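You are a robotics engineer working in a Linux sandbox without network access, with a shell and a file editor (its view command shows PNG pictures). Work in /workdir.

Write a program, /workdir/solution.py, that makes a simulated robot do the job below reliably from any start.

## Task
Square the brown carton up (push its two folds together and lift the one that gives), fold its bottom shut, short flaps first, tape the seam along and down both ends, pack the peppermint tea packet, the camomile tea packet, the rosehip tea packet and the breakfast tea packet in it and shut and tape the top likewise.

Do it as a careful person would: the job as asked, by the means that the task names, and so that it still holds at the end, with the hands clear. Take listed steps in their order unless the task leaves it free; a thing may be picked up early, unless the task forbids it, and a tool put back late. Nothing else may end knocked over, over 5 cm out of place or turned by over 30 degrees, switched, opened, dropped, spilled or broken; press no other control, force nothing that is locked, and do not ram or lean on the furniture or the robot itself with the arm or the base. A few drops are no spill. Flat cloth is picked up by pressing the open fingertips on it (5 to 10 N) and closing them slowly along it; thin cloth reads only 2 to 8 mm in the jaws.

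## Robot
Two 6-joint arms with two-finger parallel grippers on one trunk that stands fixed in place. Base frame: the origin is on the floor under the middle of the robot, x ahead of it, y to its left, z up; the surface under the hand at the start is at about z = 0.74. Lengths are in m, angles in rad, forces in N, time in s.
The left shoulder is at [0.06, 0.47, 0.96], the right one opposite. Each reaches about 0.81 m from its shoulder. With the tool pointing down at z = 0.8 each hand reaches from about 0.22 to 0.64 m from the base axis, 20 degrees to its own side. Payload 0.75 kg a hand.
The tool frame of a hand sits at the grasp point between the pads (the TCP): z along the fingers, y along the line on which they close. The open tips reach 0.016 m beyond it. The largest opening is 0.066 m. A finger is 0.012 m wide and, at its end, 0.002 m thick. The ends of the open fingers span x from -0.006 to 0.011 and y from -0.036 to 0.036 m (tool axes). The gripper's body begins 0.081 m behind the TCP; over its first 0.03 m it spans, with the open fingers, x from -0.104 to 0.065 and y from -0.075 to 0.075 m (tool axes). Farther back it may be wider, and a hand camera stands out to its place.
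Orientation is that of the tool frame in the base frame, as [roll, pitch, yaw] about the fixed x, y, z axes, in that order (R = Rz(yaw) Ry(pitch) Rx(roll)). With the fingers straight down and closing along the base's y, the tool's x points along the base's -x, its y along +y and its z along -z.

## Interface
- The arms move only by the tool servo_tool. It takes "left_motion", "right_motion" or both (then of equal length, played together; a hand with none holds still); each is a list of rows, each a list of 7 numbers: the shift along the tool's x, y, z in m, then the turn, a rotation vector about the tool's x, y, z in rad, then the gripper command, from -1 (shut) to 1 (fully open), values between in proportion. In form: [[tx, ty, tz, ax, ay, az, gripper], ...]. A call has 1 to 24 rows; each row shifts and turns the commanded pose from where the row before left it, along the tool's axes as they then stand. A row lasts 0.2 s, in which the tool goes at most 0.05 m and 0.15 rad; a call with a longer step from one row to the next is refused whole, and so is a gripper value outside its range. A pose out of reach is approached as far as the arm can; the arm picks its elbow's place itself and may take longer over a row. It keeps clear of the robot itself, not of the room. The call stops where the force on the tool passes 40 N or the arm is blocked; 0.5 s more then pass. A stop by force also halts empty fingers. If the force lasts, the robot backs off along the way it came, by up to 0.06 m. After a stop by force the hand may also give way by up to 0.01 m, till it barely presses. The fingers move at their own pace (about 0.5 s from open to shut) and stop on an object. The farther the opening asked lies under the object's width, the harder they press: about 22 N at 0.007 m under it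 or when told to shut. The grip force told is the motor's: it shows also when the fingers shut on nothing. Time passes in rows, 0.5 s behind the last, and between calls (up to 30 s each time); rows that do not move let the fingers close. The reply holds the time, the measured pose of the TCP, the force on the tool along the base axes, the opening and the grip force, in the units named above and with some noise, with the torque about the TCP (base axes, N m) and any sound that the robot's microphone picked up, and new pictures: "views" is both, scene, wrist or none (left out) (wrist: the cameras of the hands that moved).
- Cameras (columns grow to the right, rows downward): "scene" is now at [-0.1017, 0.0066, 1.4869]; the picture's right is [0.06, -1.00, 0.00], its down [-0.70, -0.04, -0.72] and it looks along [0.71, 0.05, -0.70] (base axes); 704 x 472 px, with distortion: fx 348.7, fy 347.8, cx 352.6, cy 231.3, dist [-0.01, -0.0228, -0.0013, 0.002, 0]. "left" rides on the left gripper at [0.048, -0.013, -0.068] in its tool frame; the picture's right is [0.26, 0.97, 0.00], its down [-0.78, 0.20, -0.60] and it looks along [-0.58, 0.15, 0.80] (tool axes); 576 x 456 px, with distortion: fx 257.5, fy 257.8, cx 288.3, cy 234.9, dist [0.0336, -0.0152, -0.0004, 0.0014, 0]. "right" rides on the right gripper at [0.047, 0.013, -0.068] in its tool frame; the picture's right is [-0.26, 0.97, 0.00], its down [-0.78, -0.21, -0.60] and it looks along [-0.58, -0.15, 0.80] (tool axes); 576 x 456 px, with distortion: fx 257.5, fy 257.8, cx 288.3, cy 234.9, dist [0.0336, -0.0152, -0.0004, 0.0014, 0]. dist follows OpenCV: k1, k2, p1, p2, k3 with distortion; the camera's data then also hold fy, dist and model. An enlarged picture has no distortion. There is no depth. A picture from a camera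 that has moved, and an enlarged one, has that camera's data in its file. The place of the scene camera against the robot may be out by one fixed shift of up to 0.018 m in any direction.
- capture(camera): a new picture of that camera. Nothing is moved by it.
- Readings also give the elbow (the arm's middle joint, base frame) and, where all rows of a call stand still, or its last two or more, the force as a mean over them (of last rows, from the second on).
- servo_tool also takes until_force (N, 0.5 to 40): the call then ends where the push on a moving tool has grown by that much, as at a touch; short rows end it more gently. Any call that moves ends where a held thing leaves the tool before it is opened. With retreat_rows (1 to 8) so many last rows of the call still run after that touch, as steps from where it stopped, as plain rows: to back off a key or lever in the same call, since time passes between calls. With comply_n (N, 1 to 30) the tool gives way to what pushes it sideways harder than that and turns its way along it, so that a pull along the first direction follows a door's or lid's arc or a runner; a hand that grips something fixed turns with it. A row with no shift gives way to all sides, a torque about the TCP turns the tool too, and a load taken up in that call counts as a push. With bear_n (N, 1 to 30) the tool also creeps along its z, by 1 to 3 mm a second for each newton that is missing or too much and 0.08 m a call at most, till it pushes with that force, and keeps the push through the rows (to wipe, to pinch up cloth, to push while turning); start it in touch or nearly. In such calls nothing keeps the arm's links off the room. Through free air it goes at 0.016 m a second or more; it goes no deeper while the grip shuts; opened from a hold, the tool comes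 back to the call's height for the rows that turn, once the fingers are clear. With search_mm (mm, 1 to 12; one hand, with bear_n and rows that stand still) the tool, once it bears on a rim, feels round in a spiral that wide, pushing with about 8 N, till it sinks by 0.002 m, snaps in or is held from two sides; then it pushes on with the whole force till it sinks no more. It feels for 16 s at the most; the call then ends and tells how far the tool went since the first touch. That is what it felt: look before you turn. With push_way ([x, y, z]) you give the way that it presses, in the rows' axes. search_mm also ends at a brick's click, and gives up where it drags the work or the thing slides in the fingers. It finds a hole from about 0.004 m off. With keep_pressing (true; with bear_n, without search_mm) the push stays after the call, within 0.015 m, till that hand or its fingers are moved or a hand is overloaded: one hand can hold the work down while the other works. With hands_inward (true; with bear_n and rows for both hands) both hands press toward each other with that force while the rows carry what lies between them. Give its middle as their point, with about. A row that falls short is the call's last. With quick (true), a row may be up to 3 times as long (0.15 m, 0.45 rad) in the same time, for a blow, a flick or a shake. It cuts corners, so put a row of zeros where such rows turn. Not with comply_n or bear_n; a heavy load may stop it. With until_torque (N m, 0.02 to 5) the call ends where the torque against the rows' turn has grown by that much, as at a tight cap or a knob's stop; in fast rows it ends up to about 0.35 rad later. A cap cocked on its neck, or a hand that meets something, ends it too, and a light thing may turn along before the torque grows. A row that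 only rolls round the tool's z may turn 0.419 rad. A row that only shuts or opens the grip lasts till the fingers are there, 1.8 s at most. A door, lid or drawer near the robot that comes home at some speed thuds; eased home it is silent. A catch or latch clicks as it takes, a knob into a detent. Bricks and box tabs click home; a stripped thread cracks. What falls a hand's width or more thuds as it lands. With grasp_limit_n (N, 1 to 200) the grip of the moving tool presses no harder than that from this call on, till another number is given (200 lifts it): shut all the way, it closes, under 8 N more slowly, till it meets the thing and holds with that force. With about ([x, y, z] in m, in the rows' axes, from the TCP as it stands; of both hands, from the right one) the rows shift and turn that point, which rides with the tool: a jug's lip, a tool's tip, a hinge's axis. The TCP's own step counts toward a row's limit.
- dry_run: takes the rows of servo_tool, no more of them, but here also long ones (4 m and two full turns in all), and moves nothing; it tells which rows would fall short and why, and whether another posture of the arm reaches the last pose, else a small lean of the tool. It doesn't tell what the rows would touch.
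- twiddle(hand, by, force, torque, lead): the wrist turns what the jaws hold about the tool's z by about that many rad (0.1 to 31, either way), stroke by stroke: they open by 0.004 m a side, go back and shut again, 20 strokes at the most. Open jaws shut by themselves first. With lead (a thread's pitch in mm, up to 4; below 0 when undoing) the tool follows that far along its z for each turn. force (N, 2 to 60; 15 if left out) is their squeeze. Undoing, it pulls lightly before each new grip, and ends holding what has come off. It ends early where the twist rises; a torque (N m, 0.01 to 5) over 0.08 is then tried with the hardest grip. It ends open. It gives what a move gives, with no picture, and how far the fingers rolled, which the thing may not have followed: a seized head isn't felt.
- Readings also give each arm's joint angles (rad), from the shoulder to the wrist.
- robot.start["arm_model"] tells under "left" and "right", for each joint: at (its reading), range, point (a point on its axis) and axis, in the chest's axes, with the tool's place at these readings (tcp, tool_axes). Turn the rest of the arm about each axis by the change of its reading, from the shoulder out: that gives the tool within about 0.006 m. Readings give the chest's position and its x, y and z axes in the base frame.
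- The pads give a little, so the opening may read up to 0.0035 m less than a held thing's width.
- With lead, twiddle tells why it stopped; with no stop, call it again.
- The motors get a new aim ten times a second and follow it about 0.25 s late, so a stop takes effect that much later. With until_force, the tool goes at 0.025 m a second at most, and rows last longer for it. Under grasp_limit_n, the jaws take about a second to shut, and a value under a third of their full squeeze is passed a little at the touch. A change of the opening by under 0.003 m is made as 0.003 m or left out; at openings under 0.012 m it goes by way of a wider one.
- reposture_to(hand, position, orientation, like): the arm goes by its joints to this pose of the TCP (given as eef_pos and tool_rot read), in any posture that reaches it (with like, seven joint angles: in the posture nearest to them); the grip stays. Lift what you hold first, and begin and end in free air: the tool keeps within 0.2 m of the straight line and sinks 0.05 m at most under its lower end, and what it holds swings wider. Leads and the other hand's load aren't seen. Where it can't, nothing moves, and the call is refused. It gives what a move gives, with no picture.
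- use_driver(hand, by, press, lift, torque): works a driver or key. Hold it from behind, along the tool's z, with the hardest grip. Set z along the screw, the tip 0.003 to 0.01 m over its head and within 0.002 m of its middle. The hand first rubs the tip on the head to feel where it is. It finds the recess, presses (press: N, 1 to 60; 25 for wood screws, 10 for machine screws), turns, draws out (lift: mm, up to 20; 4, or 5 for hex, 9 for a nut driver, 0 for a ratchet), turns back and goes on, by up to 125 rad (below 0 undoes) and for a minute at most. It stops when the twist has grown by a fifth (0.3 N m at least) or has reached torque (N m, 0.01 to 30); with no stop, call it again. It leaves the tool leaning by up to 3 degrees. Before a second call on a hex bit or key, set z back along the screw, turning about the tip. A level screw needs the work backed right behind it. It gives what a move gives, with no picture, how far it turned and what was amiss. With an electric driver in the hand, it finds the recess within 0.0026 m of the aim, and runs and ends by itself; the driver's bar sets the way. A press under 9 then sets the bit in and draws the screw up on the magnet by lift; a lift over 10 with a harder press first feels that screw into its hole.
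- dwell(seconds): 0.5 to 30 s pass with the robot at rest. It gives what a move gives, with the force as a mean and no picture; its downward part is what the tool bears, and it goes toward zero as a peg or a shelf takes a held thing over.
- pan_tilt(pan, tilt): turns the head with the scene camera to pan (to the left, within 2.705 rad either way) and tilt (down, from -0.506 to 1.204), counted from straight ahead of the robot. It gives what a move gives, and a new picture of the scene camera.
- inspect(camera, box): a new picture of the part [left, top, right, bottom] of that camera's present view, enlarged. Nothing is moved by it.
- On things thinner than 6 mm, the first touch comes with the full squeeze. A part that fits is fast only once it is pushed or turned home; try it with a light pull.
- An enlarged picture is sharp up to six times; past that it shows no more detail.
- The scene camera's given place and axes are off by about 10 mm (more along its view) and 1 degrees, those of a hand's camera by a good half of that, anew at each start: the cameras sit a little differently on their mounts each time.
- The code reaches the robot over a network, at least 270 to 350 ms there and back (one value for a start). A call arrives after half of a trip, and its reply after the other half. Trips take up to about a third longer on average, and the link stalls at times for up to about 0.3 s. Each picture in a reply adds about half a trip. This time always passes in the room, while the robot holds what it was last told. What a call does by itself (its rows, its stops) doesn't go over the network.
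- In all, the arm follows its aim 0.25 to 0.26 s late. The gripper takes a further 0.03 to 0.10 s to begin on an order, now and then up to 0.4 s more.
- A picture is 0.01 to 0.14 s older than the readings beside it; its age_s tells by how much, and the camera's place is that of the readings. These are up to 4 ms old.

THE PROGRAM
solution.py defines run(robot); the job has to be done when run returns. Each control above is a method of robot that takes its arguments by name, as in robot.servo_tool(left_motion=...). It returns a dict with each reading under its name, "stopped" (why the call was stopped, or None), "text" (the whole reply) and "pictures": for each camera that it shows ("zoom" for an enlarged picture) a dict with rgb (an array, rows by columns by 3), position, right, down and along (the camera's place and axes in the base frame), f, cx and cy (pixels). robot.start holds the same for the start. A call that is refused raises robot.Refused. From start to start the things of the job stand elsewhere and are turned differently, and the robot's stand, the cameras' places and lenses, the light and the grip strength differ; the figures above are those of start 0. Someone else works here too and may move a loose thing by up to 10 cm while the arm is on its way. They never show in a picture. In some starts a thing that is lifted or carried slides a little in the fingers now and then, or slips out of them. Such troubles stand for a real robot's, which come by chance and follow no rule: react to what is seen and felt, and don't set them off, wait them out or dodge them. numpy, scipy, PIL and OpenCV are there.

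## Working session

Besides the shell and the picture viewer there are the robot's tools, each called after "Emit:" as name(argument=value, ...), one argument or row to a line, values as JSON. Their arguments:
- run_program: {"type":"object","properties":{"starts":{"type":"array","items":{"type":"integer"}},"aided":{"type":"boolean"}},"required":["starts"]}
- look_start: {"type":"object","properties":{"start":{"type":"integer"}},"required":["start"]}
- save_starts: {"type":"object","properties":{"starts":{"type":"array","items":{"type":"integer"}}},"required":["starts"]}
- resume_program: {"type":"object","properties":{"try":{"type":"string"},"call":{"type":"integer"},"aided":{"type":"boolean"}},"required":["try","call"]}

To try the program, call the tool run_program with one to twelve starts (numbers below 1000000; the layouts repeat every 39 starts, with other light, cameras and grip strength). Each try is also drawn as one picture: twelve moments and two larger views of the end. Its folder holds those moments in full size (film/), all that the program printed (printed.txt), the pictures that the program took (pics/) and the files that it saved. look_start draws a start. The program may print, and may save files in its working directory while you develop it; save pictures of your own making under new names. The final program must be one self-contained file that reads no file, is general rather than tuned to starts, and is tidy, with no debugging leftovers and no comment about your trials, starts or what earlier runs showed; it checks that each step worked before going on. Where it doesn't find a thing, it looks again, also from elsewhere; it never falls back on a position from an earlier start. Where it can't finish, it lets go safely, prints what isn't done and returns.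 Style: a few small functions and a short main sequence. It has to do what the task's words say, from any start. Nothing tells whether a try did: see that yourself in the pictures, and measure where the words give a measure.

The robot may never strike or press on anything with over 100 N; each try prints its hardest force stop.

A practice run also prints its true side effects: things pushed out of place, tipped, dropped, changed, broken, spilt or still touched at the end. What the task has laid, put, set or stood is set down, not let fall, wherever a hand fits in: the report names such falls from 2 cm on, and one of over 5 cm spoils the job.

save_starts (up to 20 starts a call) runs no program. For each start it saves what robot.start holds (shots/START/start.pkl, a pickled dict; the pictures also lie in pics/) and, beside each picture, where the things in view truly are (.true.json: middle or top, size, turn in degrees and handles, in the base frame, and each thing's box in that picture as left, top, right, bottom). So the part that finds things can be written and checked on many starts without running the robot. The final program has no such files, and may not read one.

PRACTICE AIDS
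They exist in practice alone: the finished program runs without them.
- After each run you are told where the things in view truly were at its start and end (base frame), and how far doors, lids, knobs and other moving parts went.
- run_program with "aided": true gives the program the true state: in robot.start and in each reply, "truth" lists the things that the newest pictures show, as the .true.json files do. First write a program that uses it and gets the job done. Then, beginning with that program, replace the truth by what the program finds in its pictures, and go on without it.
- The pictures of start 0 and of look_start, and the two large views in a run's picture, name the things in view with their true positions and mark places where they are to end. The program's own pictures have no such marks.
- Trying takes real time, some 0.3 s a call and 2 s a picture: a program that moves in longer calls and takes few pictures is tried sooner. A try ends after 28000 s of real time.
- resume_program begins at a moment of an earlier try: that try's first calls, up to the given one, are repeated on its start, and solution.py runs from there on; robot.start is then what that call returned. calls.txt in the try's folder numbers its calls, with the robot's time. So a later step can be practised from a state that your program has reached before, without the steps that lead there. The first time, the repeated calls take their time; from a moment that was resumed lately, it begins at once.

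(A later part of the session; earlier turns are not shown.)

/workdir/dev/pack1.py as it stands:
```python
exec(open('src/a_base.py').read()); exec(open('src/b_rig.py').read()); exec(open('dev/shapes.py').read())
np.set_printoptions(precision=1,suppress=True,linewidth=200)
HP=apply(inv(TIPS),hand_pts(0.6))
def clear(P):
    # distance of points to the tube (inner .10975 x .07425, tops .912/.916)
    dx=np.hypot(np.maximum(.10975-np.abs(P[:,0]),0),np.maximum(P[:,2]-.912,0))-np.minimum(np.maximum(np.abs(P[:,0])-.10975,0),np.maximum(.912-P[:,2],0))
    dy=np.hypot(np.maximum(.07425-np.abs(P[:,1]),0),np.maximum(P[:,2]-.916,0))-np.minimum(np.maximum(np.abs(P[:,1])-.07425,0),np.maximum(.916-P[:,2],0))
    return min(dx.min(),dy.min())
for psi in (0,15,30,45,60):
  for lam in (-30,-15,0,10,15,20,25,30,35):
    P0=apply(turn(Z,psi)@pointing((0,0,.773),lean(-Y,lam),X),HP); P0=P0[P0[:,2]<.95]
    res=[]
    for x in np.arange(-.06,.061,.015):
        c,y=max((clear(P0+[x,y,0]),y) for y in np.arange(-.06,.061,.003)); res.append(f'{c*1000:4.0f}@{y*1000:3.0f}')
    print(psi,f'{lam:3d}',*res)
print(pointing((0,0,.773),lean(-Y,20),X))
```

```bash
cd /workdir && for f in dev/dbg.py dev/hlib.py dev/f3.py dev/h2.py dev/h3.py; do echo "#### $f"; cat $f; done
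```

```text
#### dev/dbg.py
# ---- development only
import pickle, os, time, builtins
_LOG=open('log.txt','a')
def print(*a):
    _LOG.write(' '.join(map(str,a))+'\n'); _LOG.flush()
np.set_printoptions(precision=3,suppress=True,linewidth=200)
A=lambda *a: np.array(a,float)
OFFS={28:([.05,.06,.13,-4.02,.9,.84],[2.14,.31,-.07,-3.04,-4.89,2.1])}
_Rig=Rig
class Rig(_Rig):
    def __init__(s,robot,resume=None):
        s.n=0; s.T={}; s.new={}; s.k={}; s.rec=[]
        _Rig.__init__(s,robot); s.note(robot.start)
        if resume:
            st=pickle.load(open(f'/workdir/runs/{resume[0]}/st{resume[1]}.pkl','rb')); s.n=resume[1]
            for arm,d in zip(s.arms,st['arms']): arm.__dict__.update(d)
            s.T={**st['T'],**s.T}
            for k,v in st['rig'].items(): setattr(s,k,v)
    def note(s,r):
        if r.get('truth'): s.new={t['name']:t for t in r['truth']}; s.T.update(s.new)
    def mark(s,tag=''):
        skip=('robot','reply','left','right','arms','n','T','new','rec')
        pickle.dump(dict(arms=[a.__dict__ for a in s.arms],T=s.T,rig={k:v for k,v in s.__dict__.items() if k not in skip}),open(f'st{s.n}.pkl','wb'))
        pickle.dump(s.rec,open('rec.pkl','wb'))
        print(f'=== MARK {s.n} t={s.reply["t"]}',tag)
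    def call(s,control,**k):
        r=_Rig.call(s,control,**k); s.n+=1; s.note(r)
        extra=[l for l in r['text'].split('\n') if l and not l.startswith(('t:','left_','right_','chest','head','left joints','right joints'))]
        if extra and control in('servo_tool','reposture_to'): print(f'   [{s.n}] >>',[e[:260] for e in extra])
        return r
    def move(s,paths,**k):
        r=_Rig.move(s,paths,**k)
        for a in paths: s.rec.append(dict(h=a.name,n=s.n,qc=a.command(a.joints,a.push,a.drift),q=s.readings(a),off=a.offsets,drift=a.drift,push=a.push,load=a.load,frame=a.frame,F=r[a.name+'_contact_force'],M=r[a.name+'_moment']))
        return r
    def show(s,tag,*arms):
        c=s.new.get('brown carton',{})
        out=[f'[{s.n}] {tag} box',c.get('centre'),c.get('yaw'),c.get('tilt'),' '.join(''.join(w[0] for w in n.split()[2:4])+f":{t['now']:.0f}" for n,t in sorted(s.new.items()) if 'now' in t)]
        for a in arms:
            W=s.where(a); G=a.goal
            out+=[f"| {a.name[0]} {(W[:3,3]*1000).round(0)} e={((W-G)[:3,3]*1000).round(1)} r={np.degrees(to_six(W@inv(G))[3:]).round(1)} F={s.reply[a.name+'_contact_force']} w={s.width(a)*1000:.1f}"]
        print(*out)
    def zoom(s,P,half=0.22):
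        c=s.k.get('scene')
        if c is None: c=s.k['scene']=dict(s.call('capture',camera='scene')['pictures']['scene'],rgb=None)
        d=np.array(P)-c['position']; z=d@c['along']; u=c['cx']+c['f']*(d@c['right'])/z; v=c['cy']+c['f']*(d@c['down'])/z
        k=half*c['f']/z; kv=k*472/704; u=np.clip(u,k,704-k); v=np.clip(v,kv,472-kv)
        return s.call('inspect',camera='scene',box=[int(u-k),int(v-kv),int(u+k),int(v+kv)])['pictures']['zoom']
def gun_true(g):
    t=g.T['red tape gun']; return pose(t['centre'])@turn(Z,t['yaw'])
ROLLER=shift(0.1415,-0.0505)
def gunpose(P,travel,tilt):
    d=heading(travel); return pose(P,np.c_[-Z,-d,np.cross(Z,d)])@turn(Z,tilt)
def gun_show(g,tag):
    t=g.new.get('red tape gun',{}); W=g.where(g.right)@inv(ROLLER)
    if t: print('   gun: centre in model frame',(apply(inv(W),t['centre'])*1000).round(1),'handle',(apply(inv(W),t['handles'][0])*1000-A(-93.5,-16.5,0)).round(1) if 'handles' in t else '',t['size'],{k:v for k,v in t.items() if k not in('name','centre','size','yaw','tilt','foot_top_z','handles')},[n for n in g.new if not n.startswith('brown') and 'packet' not in n])
    g.show(tag,g.right)
TF=shift(.08,.2)@turn(Z,1.15)@shift(-.08,-.2)
def gun_true(g):
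    t=g.T['red tape gun']; return TF@pose(t['centre'])@turn(Z,t['yaw'])
def part(g,n): return apply(TF,g.T[('brown carton '+n).strip()]['centre'])
def parts(g): print('   ',{n[13:]:(apply(TF,t['centre'])*1000).round().astype(int).tolist() for n,t in g.new.items() if n.startswith('brown') and 'centre' in t})
def gun_show(g,tag):
    t=g.new.get('red tape gun',{}); W=inv(TF)@g.where(g.right)@inv(ROLLER)
    if t: print('   gun: c',(apply(inv(W),t['centre'])*1000).round(1),'h',(apply(inv(W),t['handles'][0])*1000-A(-93.5,-16.5,0)).round(1) if 'handles' in t else '',t['size'],{k:v for k,v in t.items() if k not in('name','centre','size','yaw','tilt','foot_top_z','handles')},[n for n in g.new if not n.startswith('brown') and 'packet' not in n and n!='red tape gun'])
    g.show(tag,g.right)
def box_true(g,rim,guess):
    if MOCK: return shift(*guess[:2],rim)@turn(Z,guess[2])
    l,r=part(g,'left wall'),part(g,'right wall'); d=(l-r)*np.sign((l-r)@heading(guess[2]))
    return pose([*((l+r)/2)[:2],rim])@turn(Z,np.degrees(np.arctan2(d[1],d[0])))
def arc(Hg,d,a,r): return Hg+r*(Z*np.cos(np.radians(a))+d*np.sin(np.radians(a)))
MOCK=False
def force(g,a):
    q=g.readings(a); qc=a.command(a.joints,a.push,a.drift); q0=a.command(q+a.offsets,np.zeros(3),a.drift)
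    T,P,H=a.chain(q+a.offsets); J=np.cross(H,(T@a.frame)[:3,3]-P); w=1/(STIFFNESS*FRICTION)
    return np.linalg.lstsq(J*w[:,None],STIFFNESS*(qc-q0)*w,rcond=None)[0]
def fresh(robot):
    g=Rig(robot)
    for a,o in zip(g.arms,OFFS[28]): a.offsets=np.radians(o); g.adopt(a)
    g.k['scene']=dict(g.call('pan_tilt',pan=-0.12,tilt=0.85)['pictures']['scene'],rgb=None)
    return g
def expect(*a): pass
def choose(a,choices):
    ps=[[x.pose if isinstance(x,Goal) else x for x in c] for c in choices]; p,q=best_path(a,ps)
    i=[k for k,x in enumerate(ps) if x is p][0]; print('   choice',a.name,i,q); return choices[i],q
#### dev/hlib.py
def hinge(B,yaw,along=0):
    """frame on a hinge: x inward, z up"""
    return B@turn(Z,yaw+180)@(shift(-.1115,along,0) if yaw%180==0 else shift(-.076,along,.004))
def on_edge(H,t,lam,skew,s,up=0,o=0.016):
    return H@shift(z=up)@turn(Y,t)@shift(z=0.076)@turn(Y,65-lam-t)@turn(Z,skew)@pointing((0,0,0),lean(X,65),s*Z)@shift(0,s*(0.002+0.466*o),o)
def on_face(H,t,r,axes,up=0): return pose(apply(H@turn(Y,t),(-0.003,0,r))+Z*up,axes[:3,:3])
def edge_force(H,t,M): return (H@turn(Y,t))[:3,:3]@A(M/0.076*min(1,t/10),0,-min(7,M/0.076/np.tan(np.radians(max(t,1)))))
def edge_fold(H,ts,skew,s,M,drop=0.27):
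    return [Goal(on_edge(H,0,70,skew,s,0.04)),Goal(on_edge(H,0,70,skew,s,0.01))]+[Goal(on_edge(H,t,70-drop*t,skew,s),push=edge_force(H,t,M)) for t in ts]
def transfer(g,S0,S1,rim=0.912):
    R=g.right; B=box_true(g,rim,S0)
    T=B@pointing([0,-0.076,-0.009],-Z,Y); E=shift(S1[0],S1[1],rim)@turn(Z,S1[2])@inv(B)@T
    p,q=choose(R,[[W@turn(Z,r) for W in (shift(z=0.11)@T,T,shift(z=0.015)@T,shift(z=0.015)@E,shift(z=0.002)@E,shift(z=0.11)@E)] for r in (0,180)])
    g.swing(R,p[0],q); g.go(R,Goal(p[0],-0.1),rest=1); g.go(R,p[1],speed=0.08); g.go(R,Goal(p[1],SHUT),rest=2); g.show('grip',R)
    g.go(R,*p[2:5],speed=0.08,rate=0.5); g.go(R,Goal(p[4],-0.2),rest=2); g.go(R,p[5],views='scene'); g.show('yawed',R)
def sane(g):
    for a in g.arms:
        if np.linalg.norm((g.where(a)-a.goal)[:3,3])>0.014: raise Trouble('hand off its goal')
    if not MOCK and abs(g.T['brown carton']['tilt']-90)>6: g.zoom(A(0.38,-0.06,0.9)); raise Trouble('box tilted')
def guarded(f):
    def run(robot):
        try: f(robot)
        except Trouble as e:
            print('TROUBLE',e)
            if MOCK: raise
    return run
def gp(B,x,z,t): return B@turn(Z,180)@pose((x,0,z),np.c_[-Z,-X,Y])@turn(Z,t)
def sweep(g,a,T,like,**k):
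    q=a.nearest(T,like); n=int(np.abs(q-a.joints).max()/0.1)+2
    g.go(a,*[a.tool(v)@a.frame for v in np.linspace(a.joints,q,n)[1:]],**k)
def mount(a):
    s=a.side; M=pose([0.0475,-0.013*s,-0.068],Rotation.from_matrix(np.c_[[0.26*s,0.97,0],[-0.78,0.205*s,-0.6],[-0.58,0.15*s,0.8]]).as_matrix()); return M
def eye(a,frm,at,rolls=(0,90,180,270)):
    z=unit(np.subtract(at,frm)); return [pointing(frm,z,-Z+0.01*X)@turn(Z,r)@turn(X,-12)@inv(mount(a))@a.frame for r in rolls]
def twisted(B,x,z,t,tw):
    P=inv(ROLLER)@shift(-.045,-.0165); return gp(B,x,z,t)@P@turn(Z,-tw)@inv(P)
#### dev/f3.py
def run(robot):
    g=Rig(robot,('014_start28',31)); L,R=g.arms
    g.k['scene']=dict(g.call('pan_tilt',pan=-0.12,tilt=0.85)['pictures']['scene'],rgb=None)
    B=TF@pose([0.463,-0.119,0.894])@turn(Z,-88); u,v=B[:3,0],B[:3,1]
    P=apply(B,[0,-0.039,0]); C=A(0.40,-0.08,TABLE+0.163); ch=[]
    for s in (1,-1):
        T=pointing(P,v,s*Z); E=pointing(C-Y*0.076,-Z,-s*Y)
        ch.append([pose(-v*0.1+Z*0.05)@T,pose(-v*0.1)@T,T,shift(z=0.085)@T,pointing(P+Z*0.085+v*0.02,-Z,s*v),shift(z=0.06)@E,E])
    path,q=best_path(R,ch); print(q)
    g.swing(R,path[0],q); g.go(R,Goal(path[1],0.2)); g.go(R,path[2],speed=0.08); g.settle(R); g.show('in',R)
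    g.go(R,Goal(path[2],SHUT),rest=3); g.show('shut',R); g.zoom(P); R.load=(0.9,A(0,0,0.04))
    g.go(R,path[3],speed=0.08); g.show('up',R); g.zoom(P)
    g.go(R,path[4],rate=0.5); g.show('turned',R); g.zoom(P); parts(g)
    g.go(R,path[5],rate=0.5); g.show('yawed',R); g.zoom(P); parts(g); g.mark()
    g.go(R,path[6],speed=0.05); g.show('down',R); parts(g); R.load=(0,A(0,0,0))
    g.go(R,Goal(path[6],0),rest=2); g.go(R,shift(z=0.12)@path[6],views='wrist'); g.show('away',R); g.zoom(P); parts(g); g.mark()
#### dev/h2.py
def hinge(B,yaw,along=0):
    """frame on a hinge: x inward, z up"""
    return B@turn(Z,yaw+180)@(shift(-.1115,along,0) if yaw%180==0 else shift(-.076,along,.004))
def on_edge(H,t,lam,skew,s,up=0,o=0.016):
    return H@shift(z=up)@turn(Y,t)@shift(z=0.076)@turn(Y,65-lam-t)@turn(Z,skew)@pointing((0,0,0),lean(X,65),s*Z)@shift(0,s*(0.002+0.466*o),o)
def on_face(H,t,r,axes,up=0): return pose(apply(H@turn(Y,t),(-0.003,0,r))+Z*up,axes[:3,:3])
def edge_force(H,t,M): return (H@turn(Y,t))[:3,:3]@A(M/0.076*min(1,t/10),0,-min(7,M/0.076/np.tan(np.radians(max(t,1)))))
def edge_fold(H,ts,skew,s,M,drop=0.27):
    return [Goal(on_edge(H,0,70,skew,s,0.04)),Goal(on_edge(H,0,70,skew,s,0.01))]+[Goal(on_edge(H,t,70-drop*t,skew,s),push=edge_force(H,t,M)) for t in ts]
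def run(robot):
    g=Rig(robot,('018_start28',44)); L,R=g.arms; S=(0.375,-0.14,-48)
    E=shift(S[0],S[1],-0.058)@turn(Z,S[2])@shift(-0.40,0.08)@R.goal
    g.go(R,shift(z=0.04)@E,rate=0.5); g.go(R,E,speed=0.05); R.load=(0,A(0,0,0))
    g.go(R,Goal(E,0),rest=2); g.go(R,shift(z=0.12)@E); g.go(R,Goal(shift(0,-0.15,0.13)@E,SHUT),views='both'); g.show('away',R); L.grip=SHUT; g.go(L,L.goal)
    for a,yaw in ((R,0),(L,180)):
        B=box_true(g,0.908,S); H=hinge(B,yaw)
        P,q=choose(a,[edge_fold(H,(0,15,35,55,78),k,s,0.2,0.1)+[Goal(on_edge(H,t,62,k,s,up)) for t,up in ((60,0),(40,0.003),(25,0.04))] for s in (1,-1) for k in (0,)])
        g.swing(a,P[0].pose,q); g.go(a,*P[1:7],speed=0.05); g.show('fold',a); expect(g,B,(78,0,0,0) if a is R else (43,78,0,0)); g.zoom(B[:3,3])
        g.go(a,*P[7:],speed=0.05,views='scene'); g.show('out',a)
    g.mark(); B=box_true(g,0.908,S); HR,HL,H1=hinge(B,0,-0.05),hinge(B,180,-0.01),hinge(B,90,0.058)
    ts=((30,0.055),(40,0.004),(55,0),(75,0),(89,0)); F=lambda t:(0,0,-max(0,t-43)/50*3.7)
    PR,q=choose(R,[[Goal(pose(B[:3,1]*0.019)@on_face(HR,t,0.054,B@pointing(Z,lean(-X,10),s*Y),up),0.15,F(t)) for t,up in ts] for s in (1,-1)][:1]); g.swing(R,PR[0].pose,q)
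    PL,q=choose(L,[[Goal(on_face(HL,t,0.05,B@pointing(Z,lean(X,42),s*Z),up),SHUT,F(t)) for t,up in ts] for s in (-1,)]); g.swing(L,PL[0].pose,q)
    g.move({R:PR[:1],L:PL[:1]},rest=2); g.move({R:PR[1:],L:PL[1:]},speed=0.05); g.show('held',L,R); expect(g,B,(89,89,0,0)); g.zoom(B[:3,3]); g.mark()
    T=pose(B[:3,1]*0.007)@R.goal; g.go(R,Goal(T,SHUT,R.push),rest=3); g.show('pinch',L,R)
    for t in (15,30,45): g.go(R,Goal(H1@turn(Y,t+3)@inv(H1)@T,SHUT,(0,0,-7)),rate=0.3); g.show('tilt',R); expect(g,B,(89,89,t,0))
    g.zoom(B[:3,3]); g.mark()
    H1=hinge(B,90,-0.06); ax=pointing(Z,lean(-B[:3,1]+0.6*B[:3,0],50),L.goal[:3,1])
    g.go(L,L.goal@shift(z=-0.08),speed=0.08); g.show('left off',L)
    g.go(L,on_face(H1,-10,0.09,ax),on_face(H1,30,0.055,ax)); g.go(L,Goal(on_face(H1,45,0.055,ax),push=(0,0,-6)),speed=0.04); g.show('left on',L); expect(g,B,(89,85,45,0))
    g.go(R,Goal(R.goal,-0.6),rest=2); g.go(R,R.goal@shift(z=-0.11),speed=0.08); g.show('right off',R); g.zoom(B[:3,3])
    g.go(L,*[Goal(on_face(H1,t,0.055,ax),push=(0,0,-f)) for t,f in ((60,6.3),(75,5.6),(90,9))],speed=0.05,views='scene'); g.show('left down',L); expect(g,B,(90,90,90,0)); g.mark()
    B=box_true(g,0.908,S); H2=hinge(B,270,-0.05)
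    P,q=choose(R,[edge_fold(H2,(0,15,35,55,75,89),0,s,0.3,0.1) for s in (1,-1)]); g.go(R,Goal(R.goal,SHUT)); g.swing(R,P[0].pose,q); g.go(R,*P[1:],speed=0.05); g.show('second',R); expect(g,B,(90,90,90,90)); g.zoom(B[:3,3]); g.mark()
#### dev/h3.py
@guarded
def run(robot):
    g=Rig(robot,('032_start28',71)); L,R=g.arms; S=(0.38,-0.045,-25)
    B=box_true(g,0.908,S); H1=hinge(B,90,-0.045); T=B@pointing([0,-0.035,-0.010],-Z,X)
    g.go(R,Goal(T,push=-3*B[:3,0]-3*Z),Goal(T,push=-4*Z),speed=0.03); g.show('slid',L,R)
    g.go(L,shift(z=0.015)@L.goal,speed=0.03); g.show('left up',L,R); g.go(L,L.goal@shift(z=-0.12),speed=0.08); g.show('left off',R); g.zoom(B[:3,3]); sane(g); g.mark()
    lf=lambda t: A(min(2,t/5) if t<20 else 0,0,-min(12,3.95/np.sin(np.radians(max(t,1)))))
    long_fold=lambda H,ts,s:[Goal(on_edge(H,0,70,0,s,up)) for up in (0.04,0.01)]+[Goal(on_edge(H,t,70-0.08*t,0,s),push=H[:3,:3]@lf(t)) for t in ts]
    P1,q=choose(L,[long_fold(H1,(0,10,20,33,45,60,75,89),s) for s in (1,-1)])
    g.swing(L,P1[0].pose,q); g.go(L,*P1[1:6],speed=0.04); g.show('tilt',L,R); expect(g,B,(98,86,33,0)); g.zoom(B[:3,3]); sane(g)
    g.go(R,shift(z=0.11)@R.goal,speed=0.08); g.go(L,P1[6],speed=0.04); g.show('right off',L); sane(g); g.mark()
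    H2=hinge(B,270,-0.05)
    P,q=choose(R,[long_fold(H2,(0,10,20,35,55,80),s)+[Goal(on_edge(H2,t,63,0,s,up)) for t,up in ((60,0),(42,0.003),(28,0.03))] for s in (1,-1)])
    g.go(R,Goal(pose(-B[:3,1]*0.06+Z*0.02)@R.goal,SHUT)); g.swing(R,P[0].pose,q); g.go(R,*P[1:8],speed=0.05); g.show('second',R); g.go(R,*P[8:],speed=0.05); g.show('out',R); sane(g)
    ax=pointing(Z,lean(B[:3,1],45),R.goal[:3,1])
    g.go(R,*[Goal(on_face(H2,t,0.05,ax,up),push=(0,0,-f)) for t,up,f in ((20,0.03,0),(40,0.003,0),(55,0,2.5),(75,0,5),(90,0,8))],speed=0.05); g.show('face',R)
    g.go(L,*P1[7:],Goal(P1[-1].pose,push=(0,0,-11)),speed=0.05); g.show('first',L); expect(g,B,(90,90,90,90)); g.zoom(B[:3,3])
    g.go(R,R.goal@shift(z=-0.1),speed=0.08,views='scene'); g.show('right off',L); g.zoom(B[:3,3]); g.mark()
```

```bash
cd /workdir && for f in dev/h6.py dev/tape_ok.py dev/h7.py dev/k1.py dev/shapes.py tools/b.sh tools/mock.py tools/l.sh tools/p.sh tools/mk.sh; do echo "#### $f"; cat $f; done; echo; sed -n '/^def run/,$p' runs/032*/solution.py
```

```text
#### dev/h6.py
@guarded
def run(robot):
    g=Rig(robot,('033_start28',89)); L,R=g.arms; S=(0.38,-0.057,-28)
    B=box_true(g,0.9138,S); d=-B[:3,0]; g.k['B']=B; N=apply(B,(-0.11,0,-0.0))
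    def sh(tag): gun_show(g,f'{tag} {(apply(inv(B),g.where(R)[:3,3])*1000).round()} {force(g,R).round(1)}')
    g.T['red tape gun']={'centre':[0.576,-0.466,0.769],'yaw':10}
    G=gun_true(g); H=pointing([-0.034,-0.0165,-0.022],lean(X,38),-Y); T=G@H; g.k['G']=G
    p,q=choose(R,[[shift(z=0.15)@T,T]])
    g.go(R,shift(0,-0.12,0.03)@R.goal); g.swing(R,p[0],q); g.go(R,Goal(shift(z=0.08)@T,0.3),views='wrist'); g.go(R,T,speed=0.06)
    g.go(R,Goal(T,SHUT),rest=3,views='wrist'); H=pointing([-0.038,-0.0165,-0.019],lean(X,49),-Y)
    R.frame=TIPS@inv(H)@ROLLER; R.load=(4.4,A(-0.115,0.05,0))
    g.go(R,shift(z=0.12)@R.goal,shift(-0.08,0,0.2)@R.goal,speed=0.08,views='wrist'); sh('lifted')
    p,q=choose(R,[[gp(B,-.15,0.0,-8),gp(B,-.125,-.05,-8),gp(B,-.125,.012,-8),gp(B,0.05,.012,-5)]])
    sweep(g,R,shift(-0.0,-0.2,0)@p[0],q); g.go(R,p[0],gp(B,-0.145,-0.05,-8),speed=0.1,views='wrist'); sh('upright'); g.mark()
    g.go(R,Goal(gp(B,-0.1253,-0.05,-8),push=d*2.5),speed=0.03); sh('press')
    g.go(R,Goal(gp(B,-0.1253,-0.002,-8),push=d*2.5+Z),speed=0.03); sh('up')
    g.go(R,Goal(gp(B,-0.122,0.008,-8),push=d*1.5),Goal(gp(B,-0.11,0.012,-5),push=d-Z*3),Goal(gp(B,-0.03,0.012,5),push=d-Z*5),speed=0.03,views='wrist'); sh('along')
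    s=np.sign(L.goal[2,1]); pin=B@pointing((-0.02,0.047,0),lean(-Y,50),s*Z)
    g.go(L,Goal(shift(z=0.02)@L.goal),speed=0.05); g.go(L,shift(z=0.02)@pin,speed=0.1); g.go(L,Goal(pin,push=-8*Z),speed=0.04); g.show('pin',L); g.mark()
    g.go(R,Goal(gp(B,0.1,0.012,55),push=d-Z*3.5),speed=0.04,rate=0.3,views='wrist'); sh('end'); g.mark()
    for x,z,t,f in ((0.117,0.011,55,-2.5*Z),(0.125,0.002,55,-Z-1.5*d),(0.1253,-0.02,55,-2*d),(0.1253,-0.05,55,-2*d),(0.1253,-0.05,35,-2*d)):
        g.go(R,Goal(gp(B,x,z,t),push=f),speed=0.03,rate=0.3); sh((x,z,t))
    g.go(R,gp(B,0.15,-0.03,35),gp(B,0.15,0.04,20),gp(B,0.05,0.06,0),speed=0.08); g.zoom(N,0.15); g.show('end'); g.mark()
#### dev/tape_ok.py
@guarded
def run(robot):
    g=Rig(robot,('039_start28',98)); L,R=g.arms; B=g.k['B']; d=-B[:3,0]; N=apply(B,(-0.11,0,-0.0)); n=[d]
    def G(x,z,t,tw=0,f=0,down=0):
        T=twisted(B@shift(y=0.013),x,z,t,tw); c=gp(B,x,z,0)[:3,3]
        return Goal(pose(c)@turn(np.cross(-B[:3,1],n[0]),3)@pose(-c)@T,push=f*d-down*Z)
    def go(*goals,speed=0.03,views='none'):
        g.go(R,*[G(*a) for a in goals],speed=speed,rate=0.4,views=views); gun_show(g,f'{goals[-1]} {(apply(inv(B),g.where(R)[:3,3])*1000).round()} {(B[:3,:3].T@force(g,R)).round(1)}')
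    go((-.135,-.066,-8),(-.1253,-.066,-6),(-.1253,-.066,-3,5,4.5,0))
    for z in (-.047,-.028,-.009): go((-.1253,z,-3,5,4.5,-1))
    go((-.13,-.005,-3,2,0,0),(-.13,.024,0,1,0,0)); n[0]=-Z
    go((-.102,.024,5),(-.102,.012,5,0,0,6)); go((-.03,.012,10,0,1.5,7))
    s=np.sign(L.goal[2,1]); pin=B@pointing((-0.02,0.06,0),lean(-Y,50),s*Z)
    g.go(L,Goal(shift(z=0.02)@L.goal),speed=0.05); g.go(L,shift(z=0.02)@pin,speed=0.1); g.go(L,Goal(pin,push=-12*Z),speed=0.04); g.show('pin',L); g.mark()
    go((.103,.012,25,0,1.5,7),speed=0.04); go((.103,.02,30)); n[0]=-d
    go((.135,.02,58),(.135,-.012,58,-2)); go((.1253,-.012,57,-2),(.1253,-.012,55,-6,-4.5,1.5))
    for z in (-.028,-.047,-.066): go((.1253,z,55,-6,-4.5,2.5))
    go((.1253,-.06,33,-4,-2,0))
    g.go(R,gp(B,0.15,-0.03,35),gp(B,0.15,0.04,20),gp(B,0.0,0.06,0),speed=0.08); g.zoom(N,0.15); gun_show(g,'end'); g.mark()
#### dev/h7.py
def clasp(C,side,spin0,roll,lam,gap=0,f=0,up=0):
    """C: frame on the squeeze axis (x along seam, z up)"""
    T=C@shift(z=up)@turn(Y,roll)@pointing(Y*side*(0.078+gap),-side*Y,X*spin0)
    c=T[:3,3]; T=pose(c)@turn(C[:3,0],side*lam)@pose(-c)@T
    return Goal(T,OPEN,-side*f*C[:3,1])
def flip_path(C0,C1,side,s,d):
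    k=lambda *a,**kw: clasp(a[0],side,s,*a[1:],**kw)
    M0=pose([*C0[:2,3],0.92],C0[:3,:3]); M1=pose([*C1[:2,3],0.92],C1[:3,:3])
    return [k(C0,0,35,0.05,up=0.08),k(C0,0,35,0.02),k(C0,0,35,0.003),k(C0,0,35,0.003,6),k(M0,0,25,0.002,6)]+[k(M1,d*r,0,0,6) for r in (0,45,90,135,180)]+[k(M1,d*180,25,0.002,6),k(C1,d*180,35,0.003,6),k(C1,d*180,35,0.003),k(C1,d*180,35,0.03),k(C1,d*180,35,0.05,up=0.12)]
@guarded
def run(robot):
    g=Rig(robot,('046_start28',119)); L,R=g.arms; B=g.k['B']; G=g.k['G']
    g.go(L,Goal(shift(z=0.02)@L.goal),speed=0.05); g.go(L,L.goal@shift(z=-0.1))
    R.load=(4.4,apply(inv(TIPS)@R.frame,R.load[1])); R.frame=TIPS
    T=G@pointing([-0.040,-0.0165,-0.021],lean(X,40),-Y)
    p,q=choose(R,[[shift(-0.08,0,0.22)@T,shift(z=0.08)@T,T]])
    g.go(R,shift(0,-0.15,0)@R.goal); sweep(g,R,p[0],q); g.go(R,p[1],views='wrist'); g.go(R,shift(z=0.004)@T,speed=0.04); R.load=(0,A(0,0,0)); g.go(R,T); g.show('gun down',R)
    g.go(R,Goal(T,0.3),rest=2); g.go(R,shift(z=0.16)@T,speed=0.1,views='both'); g.show('gun left',R); print(g.T['red tape gun']); g.mark()
    C0=box_true(g,0.832,(0.38,-0.057,-28)); C1=shift(0.39,-0.04,0.822)@turn(Z,-10)
    P={}
    for d in (1,-1):
        try:
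            for a in g.arms: P[a]=choose(a,[flip_path(C0,C1,a.side,s,d) for s in (1,-1)])
            break
        except Trouble as e: print(d,e)
    for a in g.arms: g.swing(a,P[a][0][0].pose,P[a][1])
    def step(i,j,**k): g.move({a:P[a][0][i:j] for a in g.arms},**k); g.show(f'step {i}',L,R)
    step(0,2); step(2,4,speed=0.04); step(4,6,speed=0.06); g.zoom(C1[:3,3],0.3); step(6,8); g.zoom(C1[:3,3],0.3); step(8,11); g.zoom(C1[:3,3],0.3); step(11,12,speed=0.05); step(12,14,speed=0.04); step(14,15); g.zoom(C1[:3,3],0.2); parts(g); g.mark()
#### dev/k1.py
_adjust=adjust
def adjust(eyes,s,e):
    t=time.time(); e,m=_adjust(eyes,s,e); print('adjust',round(time.time()-t,1),[len(x[3]) for x in s],(np.array(m)*1000).round(1)); print('   ',(e[:3]*1000).round(1),np.degrees(e[3:6]).round(2),np.degrees(e[6:12]).round(2),np.degrees(e[18:24]).round(2)); return e,m
@guarded
def run(robot):
    g=Rig(robot); L,R=g.arms; eyes=Eyes(g)
    g.sweep({L:ASIDE,R:ASIDE}); print(g.reply['t'])
    calibrate(g,eyes); print(eyes.greys); eyes.turn_head(); g.k['eyes']={k:v for k,v in eyes.__dict__.items() if k!='rig'}; g.mark()
    T=pointing((0.14,0.12,0.87),-Z,Y); g.swing(L,L.nearest(T,L.joints)); g.go(L,Goal(T,SHUT),rest=2)
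    g.go(L,Goal(shift(z=-0.04)@T,push=-5*Z),speed=0.04); g.show('board',L); print(force(g,L)); g.go(L,T)
#### dev/shapes.py
from scipy.spatial import cKDTree
def boxpts(lo,hi,d=0.008):
    ax=[np.linspace(a,b,max(2,int(np.ceil((b-a)/d))+1)) for a,b in zip(lo,hi)]
    P=np.stack(np.meshgrid(*ax,indexing='ij'),-1).reshape(-1,3)
    return P[(np.isclose(P,lo)|np.isclose(P,hi)).any(1)]
def cyl(c,r,z0,z1):
    a=np.linspace(0,6.283,max(8,int(r*700)),endpoint=False); return np.array([[c[0]+k*r*np.cos(t),c[1]+k*r*np.sin(t),z] for t in a for z,k in [(z,1) for z in np.linspace(z0,z1,6)]+[(z0,.6),(z1,.6),(z0,.2),(z1,.2)]])
BODY=np.vstack([boxpts((-.02,-.075,-.097),(.02,.075,-.072)),boxpts((-.038,-.025,-.135),(.03,.025,-.09)),boxpts((-.025,-.025,-.2),(.03,.03,-.135)),
  apply(shift(.053,0,-.08)@turn(Y,45),boxpts((-.008,-.024,-.008),(.008,.024,.008))),apply(shift(-.088,0,-.115)@turn(Y,25),boxpts((-.021,-.024,-.014),(.021,.024,.014))),boxpts((-.07,-.015,-.13),(-.038,.015,-.113))])
def hand_pts(grip):
    w=(grip+1)*0.0165; F=[]
    for z in np.linspace(0.016,-0.072,13):
        d=0.016-z; hx=np.interp(d,[0,.05,.064,.072,.088],[.006,.019,.027,.02,.02]); yo=np.interp(d,[0,.045,.06],[.002,.023,.026])
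        F+=[[x,s*(w+y),z] for x in np.linspace(-hx,hx,4) for y in (min(d*.1,.007),yo) for s in (1,-1)]
    return np.vstack([F,BODY])
GUNPTS=np.vstack([cyl((.0375,.0075),.055,-.026,.026),cyl((.1415,-.0505),.012,-.027,.027),boxpts((-.1535,-.0275,-.017),(-.0235,-.0055,.017)),boxpts((.125,-.035,-.027),(.131,-.026,.027)),boxpts((-.03,-.04,-.029),(.1,.02,-.027))])
def arm_pts(a,q,grip):
    T,P,H=a.chain(q); pts=[apply(T,hand_pts(grip))]; rad=[np.zeros(len(pts[0]))]
    if a.load[0]>3: pts.append(apply(T@a.frame@shift(-0.1415,0.0505),GUNPTS)); rad.append(np.zeros(len(GUNPTS)))
    for i,j,r in ((1,2,.035),(2,3,.03),(3,4,.04)):
        pts.append(np.linspace(P[i],P[j],12)); rad.append(np.full(12,r))
    return np.vstack(pts),np.concatenate(rad)
def gap(A,B):
    (P,r),(Q,s)=A,B; best=9
    for rr in np.unique(s):
        d,_=cKDTree(Q[s==rr]).query(P); best=min(best,(d-r-rr).min())
    return best
def boxgap(A,T,lo,hi):
    P=apply(inv(T),A[0]); d=np.maximum(np.array(lo)-P,P-np.array(hi)); return (np.linalg.norm(np.maximum(d,0),axis=1)+np.minimum(d.max(1),0)-A[1]).min()
def room(A): return dict(table=(A[0][:,2]-A[1]).min()-TABLE,board=boxgap(A,np.eye(4),(-1,-1,0),(.185,1,.833)),leaflet=boxgap(A,np.eye(4),(.62,-.5,0),(1,.2,1.01)),mast=boxgap(A,np.eye(4),(-.3,-.05,0),(-.1,.05,1.55)))
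def panels(B,ang):
    """B at short hinge level; ang = (+x,-x,+y,-y) flap angles"""
    out={}
    for n,yaw,dist,half,z,t in (('+x',0,.1115,.071,0,ang[0]),('-x',180,.1115,.071,0,ang[1]),('+y',90,.076,.11,.004,ang[2]),('-y',270,.076,.11,.004,ang[3])):
        H=B@turn(Z,yaw)@shift(dist,0,z); out['wall'+n]=(H,(-.002,-half,-.09),(.002,half,0)); out['flap'+n]=(H@turn(Y,-t),(-.002,-half,0),(.002,half,.076))
    return out
def expect(g,B,ang,tag=''):
    bad={}
    for a in g.arms:
        P,r=arm_pts(a,a.joints,a.grip); nf=len(hand_pts(0))-len(BODY)
        for n,b in panels(B,ang).items():
            d=boxgap((P[nf:],r[nf:]),*b); f=boxgap((P[80:nf],r[80:nf]),*b)
            if d<0.008: bad[a.name[0]+' body '+n]=round(d*1000)
            if f<0.003: bad[a.name[0]+' finger '+n]=round(f*1000)
    if bad: builtins.print('expect',tag,ang,bad)
#### tools/b.sh
#!/bin/bash
cd /workdir; cat src/a_base.py src/b_rig.py dev/dbg.py "$@" > solution.py && python3 tools/mock.py
#### tools/mock.py
import os,sys,builtins,traceback
os.makedirs('/tmp/mock',exist_ok=True); os.chdir('/tmp/mock'); open('log.txt','w')
exec(compile(open('/workdir/solution.py').read(),'/workdir/solution.py','exec')); exec(open('/workdir/dev/shapes.py').read())
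class Fake:
    class Refused(Exception): pass
    def __init__(s):
        s.t=0; s.start=s.rep()
    def rep(s):
        pic=dict(position=np.array([-.1,0,1.5]),along=unit([1,0,-1]),right=-Y,down=unit([-1,0,-1]),f=350,cx=350,cy=230,rgb=None)
        d=dict(t=round(s.t),text='',stopped=None,pictures=dict(scene=pic,zoom=pic,left=pic,right=pic))
        for h in('left','right'): d.update({h+'_joint angles':[.7,.2,0,1.5,0,1.4,.7],h+'_eef_pos':0,h+'_width':0.02,h+'_gripper_force':22,h+'_contact_force':[0,0,0],h+'_moment':[0,0,0]})
        return d
    def __getattr__(s,n):
        def f(**k):
            s.t+=1+0.2*len(k.get('left_motion',k.get('right_motion',[]))); return s.rep()
        return f
Rig.readings=lambda s,a:(np.array([.7,.2,1.5,0,1.4,.7]) if a.joints is None else a.joints-a.offsets)
_jp=joint_path; cur={}
def joint_path(a,goals):
    r=_jp(a,goals); cur[a]=[(q,g.grip) for (q,_),g in zip(r,goals)]; return r
def report(s,what):
    worst={}
    for k in range(max(map(len,cur.values()))):
        P={a:arm_pts(a,*(cur[a][k] if a in cur else (a.joints,a.grip))) for a in s.arms}
        d={'arms':gap(*P.values())}
        for a in cur: d.update({a.name[0]+'_'+n:v for n,v in room(P[a]).items()})
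        for n,v in d.items(): worst[n]=min(worst.get(n,9),v)
    bad={n:round(v*1000) for n,v in worst.items() if v<(0.05 if n=='arms' else 0.0 if 'table' in n else 0.015)}
    for a in cur:
        Q=np.array([q for q,_ in cur[a]])
        if what=='move' and len(Q)>1 and np.abs(np.diff(Q,axis=0)).max()>0.35: bad[a.name[0]+'_jump']=np.abs(np.diff(Q,axis=0)).max().round(2)
    if bad: builtins.print('line',[f.lineno for f in traceback.extract_stack() if f.filename.endswith('solution.py') and f.name not in('go','move','settle')],what,bad)
_mv=Rig.move
def mv(s,paths,**k):
    cur.clear(); r=_mv(s,paths,**k); report(s,'move'); return r
_sw=Rig.swing
def sw(s,a,*x,**k):
    q=a.joints; _sw(s,a,*x,**k); cur.clear(); cur[a]=[(v,a.grip) for v in np.linspace(q,a.joints,12)]; report(s,'swing')
Rig.move=mv; Rig.swing=sw; MOCK=True
try: run(Fake()); builtins.print('mock ok')
except Exception: builtins.print(''.join(l for l in traceback.format_exc().splitlines(True) if '^^' not in l)[-900:]); sys.exit(1)
#### tools/l.sh
#!/bin/bash
W=${W:-420} N=${N:-80} /workdir/tools/last.sh ${1:-3} ${2:-0.7} $3 | sed 's/ r=\[[^]]*\]//g; s/ .t:-\?[01] / /g; s/ .t:-\?[01] / /g; s/ w=0.0//g; s/ [br]w:[0-9]*//g; s/  */ /g; s/\. / /g; s/\[ /[/g'
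#### tools/p.sh
#!/bin/bash
# p.sh n cols scale : log + montage of the last n non-scene pictures
cd /workdir; tools/l.sh; d=$(ls -d runs/* | tail -1); python3 tools/mont.py ${2:-3} ${3:-0.6} $(ls $d/pics/*.png | grep -v scene | tail -$1)
#### tools/mk.sh
#!/bin/bash
cd /workdir; cat "$@" > solution.py; python3 -m py_compile solution.py && echo built

def run(robot):
    g=Rig(robot,('030_start28',58)); L,R=g.arms; S=(0.38,-0.045,-25)
    g.go(L,shift(0,0.12,0.03)@L.goal); transfer(g,(0.375,-0.14,-52),S); g.mark()
    B=box_true(g,0.908,S); HR,HL,H1=hinge(B,0,0.035),hinge(B,180,0),hinge(B,90,-0.045)
    ts=((20,0.03),(35,0.002),(55,0),(75,0),(90,0),(98,0)); F=lambda t,f:(0,0,-np.clip((t-39)/40,0,1)*f)
    ax=B@pointing(Z,-Z,X)
    PR,q=choose(R,[[Goal(on_face(HR,t,0.068,ax,up)@shift(y=-0.034),OPEN,F(t,2.9)) for t,up in ts]]); g.swing(R,PR[0].pose,q)
    PL,q=choose(L,[[Goal(on_face(HL,min(t,94),0.045,B@pointing(Z,lean(X,50),s*Z),up),SHUT,F(t,4.4)) for t,up in ts] for s in (1,-1)]); g.swing(L,PL[0].pose,q)
    g.move({R:PR[:1],L:PL[:1]},rest=2); g.move({R:PR[1:],L:PL[1:]},speed=0.05); g.show('held',L,R); expect(g,B,(98,94,0,0)); g.zoom(B[:3,3]); g.mark()
    g.go(L,shift(z=0.015)@L.goal,speed=0.03); g.show('left up',L,R); g.go(L,L.goal@shift(z=-0.12),speed=0.08); g.show('left off',R); g.zoom(B[:3,3]); sane(g)
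    lf=lambda t: A(min(2,t/5) if t<20 else 0,0,-min(12,3.95/np.sin(np.radians(max(t,1)))))
    long_fold=lambda H,ts,s:[Goal(on_edge(H,0,70,0,s,up)) for up in (0.04,0.01)]+[Goal(on_edge(H,t,70-0.08*t,0,s),push=H[:3,:3]@lf(t)) for t in ts]
    P1,q=choose(L,[long_fold(H1,(0,10,20,33,45,60,75,89),s) for s in (1,-1)])
    g.swing(L,P1[0].pose,q); g.go(L,*P1[1:6],speed=0.04); g.show('tilt',L,R); expect(g,B,(98,86,33,0)); g.zoom(B[:3,3]); sane(g)
    g.go(R,shift(z=0.11)@R.goal,speed=0.08); g.go(L,P1[6],speed=0.04); g.show('right off',L); sane(g); g.mark()
    H2=hinge(B,270,-0.05)
    P,q=choose(R,[long_fold(H2,(0,10,20,35,55,80),s)+[Goal(on_edge(H2,t,63,0,s,up)) for t,up in ((60,0),(42,0.003),(28,0.03))] for s in (1,-1)])
    g.go(R,Goal(pose(-B[:3,1]*0.06+Z*0.02)@R.goal,SHUT)); g.swing(R,P[0].pose,q); g.go(R,*P[1:8],speed=0.05); g.show('second',R); g.go(R,*P[8:],speed=0.05); g.show('out',R); sane(g)
    ax=pointing(Z,lean(B[:3,1],45),R.goal[:3,1])
    g.go(R,*[Goal(on_face(H2,t,0.05,ax,up),push=(0,0,-f)) for t,up,f in ((20,0.03,0),(40,0.003,0),(55,0,2.5),(75,0,5),(90,0,8))],speed=0.05); g.show('face',R)
    g.go(L,*P1[7:],Goal(P1[-1].pose,push=(0,0,-11)),speed=0.05); g.show('first',L); expect(g,B,(90,90,90,90)); g.zoom(B[:3,3])
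    g.go(R,R.goal@shift(z=-0.1),speed=0.08,views='scene'); g.show('right off',L); g.zoom(B[:3,3]); g.mark()
```

```bash
cd /workdir && cat dev/scan4.py dev/pack2.py; echo ------; sed -n '/^def run/,$p' runs/011*/solution.py | head -60; echo -----; sed -n '/^def run/,$p' runs/009*/solution.py | head -60; cat tools/last.sh; ls runs | tail -30
```

```text
__name__='x'; exec(open('dev/scan1.py').read()); exec(open('dev/hlib.py').read()); exec(open('dev/shapes.py').read()); exec(open('dev/h7.py').read())
import sys; A=lambda *a: np.array(a,float)
L,R,RG=Arm('left',1),Arm('right',-1),Arm('right',-1)
RG.frame=TIPS@inv(pointing([-0.038,-0.0165,-0.019],lean(X,49),-Y))@ROLLER; RG.load=(4.4,0)
P=lambda gs:[g.pose if isinstance(g,Goal) else g for g in gs]
def quick(arm,poses):
    best=None
    for first in arm.postures(poses[0]):
        path=[first]
        try:
            for T in poses[1:]: path.append(arm.nearest(T,path[-1]))
        except Trouble: continue
        path=np.array(path)
        if np.abs(np.diff(path,axis=0)).max()>1.6: continue
        room=min((path-LOWEST).min(),(HIGHEST-path).min(),np.abs(path[:,4]).min(),path[:,2].min()-0.37)
        if best is None or room>best[0]: best=(room,path)
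    return best
def front(arm,path):
    # least leaflet foot x that the path needs
    w=0
    for q in path:
        p,r=arm_pts(arm,q,-1); k=p[:,2]-r<1.015
        if k.any(): w=max(w,(p[k,0]+r[k]-0.25*(p[k,2]-.74)).max())
    return w
def ev(arm,choices):
    rs=[quick(arm,P(c)) for c in choices]; rs=[r for r in rs if r]
    if not rs: return None
    good=[r for r in rs if r[0]>0.2] or [max(rs,key=lambda r:r[0])]
    return max(r[0] for r in good),min(front(arm,r[1][::2]) for r in good),max(min(room(arm_pts(arm,q,-1))['board'] for q in r[1]) for r in good)
def steps(x,y,yaw):
    out={}
    for z in (.908,.836):
        B=shift(x,y,z)@turn(Z,yaw); T=B@shift(0,.013,.006)
        lf=lambda H,k,s:[on_edge(H,0,70,k,s,.04)]+[on_edge(H,t,70-.08*t,k,s) for t in (0,45,89)]
        d=dict(pR=ev(R,[edge_fold(hinge(B,0,k*sg*0.001),(0,40,78),k,s,.2,.1) for s in (1,-1) for k in (0,-20,-35)]),
          pL=ev(L,[edge_fold(hinge(B,180,k*sg*0.001),(0,40,78),k,s,.2,.1) for s in (1,-1) for k in (0,-20)]),
          wR=ev(R,[[B@pointing(p,-Z,l*X) for p in ((0.05,-.035,.1),(0,-.035,-.01))] for l in (-1,)]),
          wL=ev(L,[[B@pointing(p,lean(X,50),s*Z) for p in ((-.1,0,.08),(-.066,0,0))] for s in (1,-1)]),
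          lL=ev(L,[lf(hinge(B,90,-.075),k,s) for s in (1,-1) for k in (0,20,35)]),
          lR=ev(R,[lf(hinge(B,270,-.05),k,s) for s in (1,-1) for k in (0,20,-20)]),
          pin=ev(L,[[B@pointing((-.02,.06,h),lean(heading(-90+k),50),s*Z) for h in (0,.05)] for s in (1,-1) for k in (0,20,35)]),
          tape=ev(RG,[[gp(T,*a) for a in ((-.145,.03,-8),(-.135,-.066,-8),(-.13,.024,0),(-.03,.012,10),(.103,.012,25),(.12,.02,45),(.135,.02,58),(.125,-.066,58),(.125,-.06,33),(.15,.04,20))]]))
        if z>.9:
            C=shift(x,y,.832)@turn(Z,yaw)@shift(-.05)
            for a in (L,R): d['f'+a.name[0]]=ev(a,[flip_path(C,C,a.side,s,1)[:5] for s in (1,-1)])
        for k,v in d.items(): out.setdefault(k,[]).append(v)
    return ' '.join(f'{k}:'+('  X  ' if None in v else f'{min(r[0] for r in v)*100:3.0f}'+(f'/{max(r[1] for r in v)*100:.0f}' if k in('pR','tape','lL','fl') else '')+(f' b{min(r[2] for r in v)*1000:.0f}' if min(r[2] for r in v)<.04 else '')) for k,v in out.items())
sg=1
for S in ((.33,-.08,-28),(.33,-.12,-35),(.35,-.10,-28),(.35,-.13,-35),(.35,-.16,-42),(.38,-.11,-33),(.38,-.14,-36),(.41,-.14,-36),(.43,-.15,-38),(.44,-.15,-40)): print(S,steps(*S),flush=True)
exec(open('dev/pack1.py').read().split('for psi')[0])
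PK=boxpts((-.072,-.024,-.012),(.012,.024,.026))*[-1,1,1]
for lam in (12,16,20,24):
  for z in (.788,.792,.796):
    res=[]
    for x in (0,.025,.033,.04):
        best=max((min(clear(P:=apply(shift(x,y,z+dz)@turn(Y,-r)@pointing((0,0,0),lean(-Y,lam),X),np.vstack([HP,PK]))) for dz in (0,.01,.02,.04)),y,r) for y in np.arange(-.05,0,.003) for r in (0,4,8,12))
        res.append(f'{best[0]*1000:4.0f}@{best[1]*1000:3.0f} r{best[2]:2d}')
    P=apply(pointing((0,0,z),lean(-Y,lam),X),PK)
    print(lam,z,*res,'low',(P[:,2].min()*1000).round(),'fall',((P[:,2].max()+P[:,2].min())*500-766).round())
------
def run(robot):
    b=Bot(robot,('010_start28',17))
    o=A(0.458,-0.087,0.74); u=-Y; v=X
    pl=b.pose('left')[0]; pr=b.pose('right')[0]
    e=lambda a:0.15*(u*np.cos(np.radians(a))+Z*np.sin(np.radians(a)))
    arc=lambda a:pr-e(73.6)+e(a)-Z*0.012+X*0.006
    b.move(right=(arc(82),)); brief(b,'82','left','right')
    b.move(left=(pl+A(-0.03,0.1,0.2),)); brief(b,'left off','right')
    b.move(left=(pl+A(-0.1,0.15,0.25),))
    last=82
    for a in (100,120,140,120,100,90):
        b.move(right=[(arc(x),) for x in np.linspace(last,a,2+abs(a-last)//4)[1:]],hold=1); last=a; brief(b,f'arc {a}','right')
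    b.move(right=(arc(90)+A(0,0,0.04),),step=0.008); brief(b,'off','right')
    b.call('dwell',seconds=5); brief(b,'5s')
    b.call('dwell',seconds=10); b.carton()
    b.zoom(o+u*0.075+Z*0.05,0.3)
-----
def run(robot):
    b=Bot(robot,('008_start28',10))
    o=A(0.444,-0.094,0.74); u=-Y; v=X
    pl=b.cmd['left'][0]; pr=b.cmd['right'][0]
    b.move(right=(pr+Z*0.025,),step=0.005,hold=1); brief(b,'lift','left','right')
    for d in (0.005,0.01,0.02,0.025,0.03,0.035):
        b.move(left=(pl+u*d-X*d*0.9-Z*d*0.2,),right=(pr+Z*0.025-u*d-X*d*0.4,),step=0.005,hold=4); brief(b,f'd {d}','left','right')
    b.zoom(o+u*0.075,0.3)
    b.zoom(b.pose('left')[0],0.04,'left')
    b.zoom(b.pose('right')[0],0.04,'right')
#!/bin/bash
# last.sh [cols] [scale] [glob]
cd /workdir; date +%T; d=$(ls -d runs/* | sort -t/ -k2 -n | tail -1); cut -c1-${W:-190} $d/log.txt | tail -${N:-70}; ls $d/pics/*_${3:-zoom}.png >/dev/null 2>&1 && python3 tools/mont.py ${1:-2} ${2:-1} $d/pics/*_${3:-zoom}.png
020_start28
021_start28
022_start28
023_start28
024_start28
025_start28
026_start28
027_start28
028_start28
029_start28
030_start28
031_start28
032_start28
033_start28
034_start28
035_start28
036_start28
037_start28
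038_start28
039_start28
040_start28
041_start28
042_start28
043_start28
044_start28
045_start28
046_start28
047_start28
048_start12
048_start28
```

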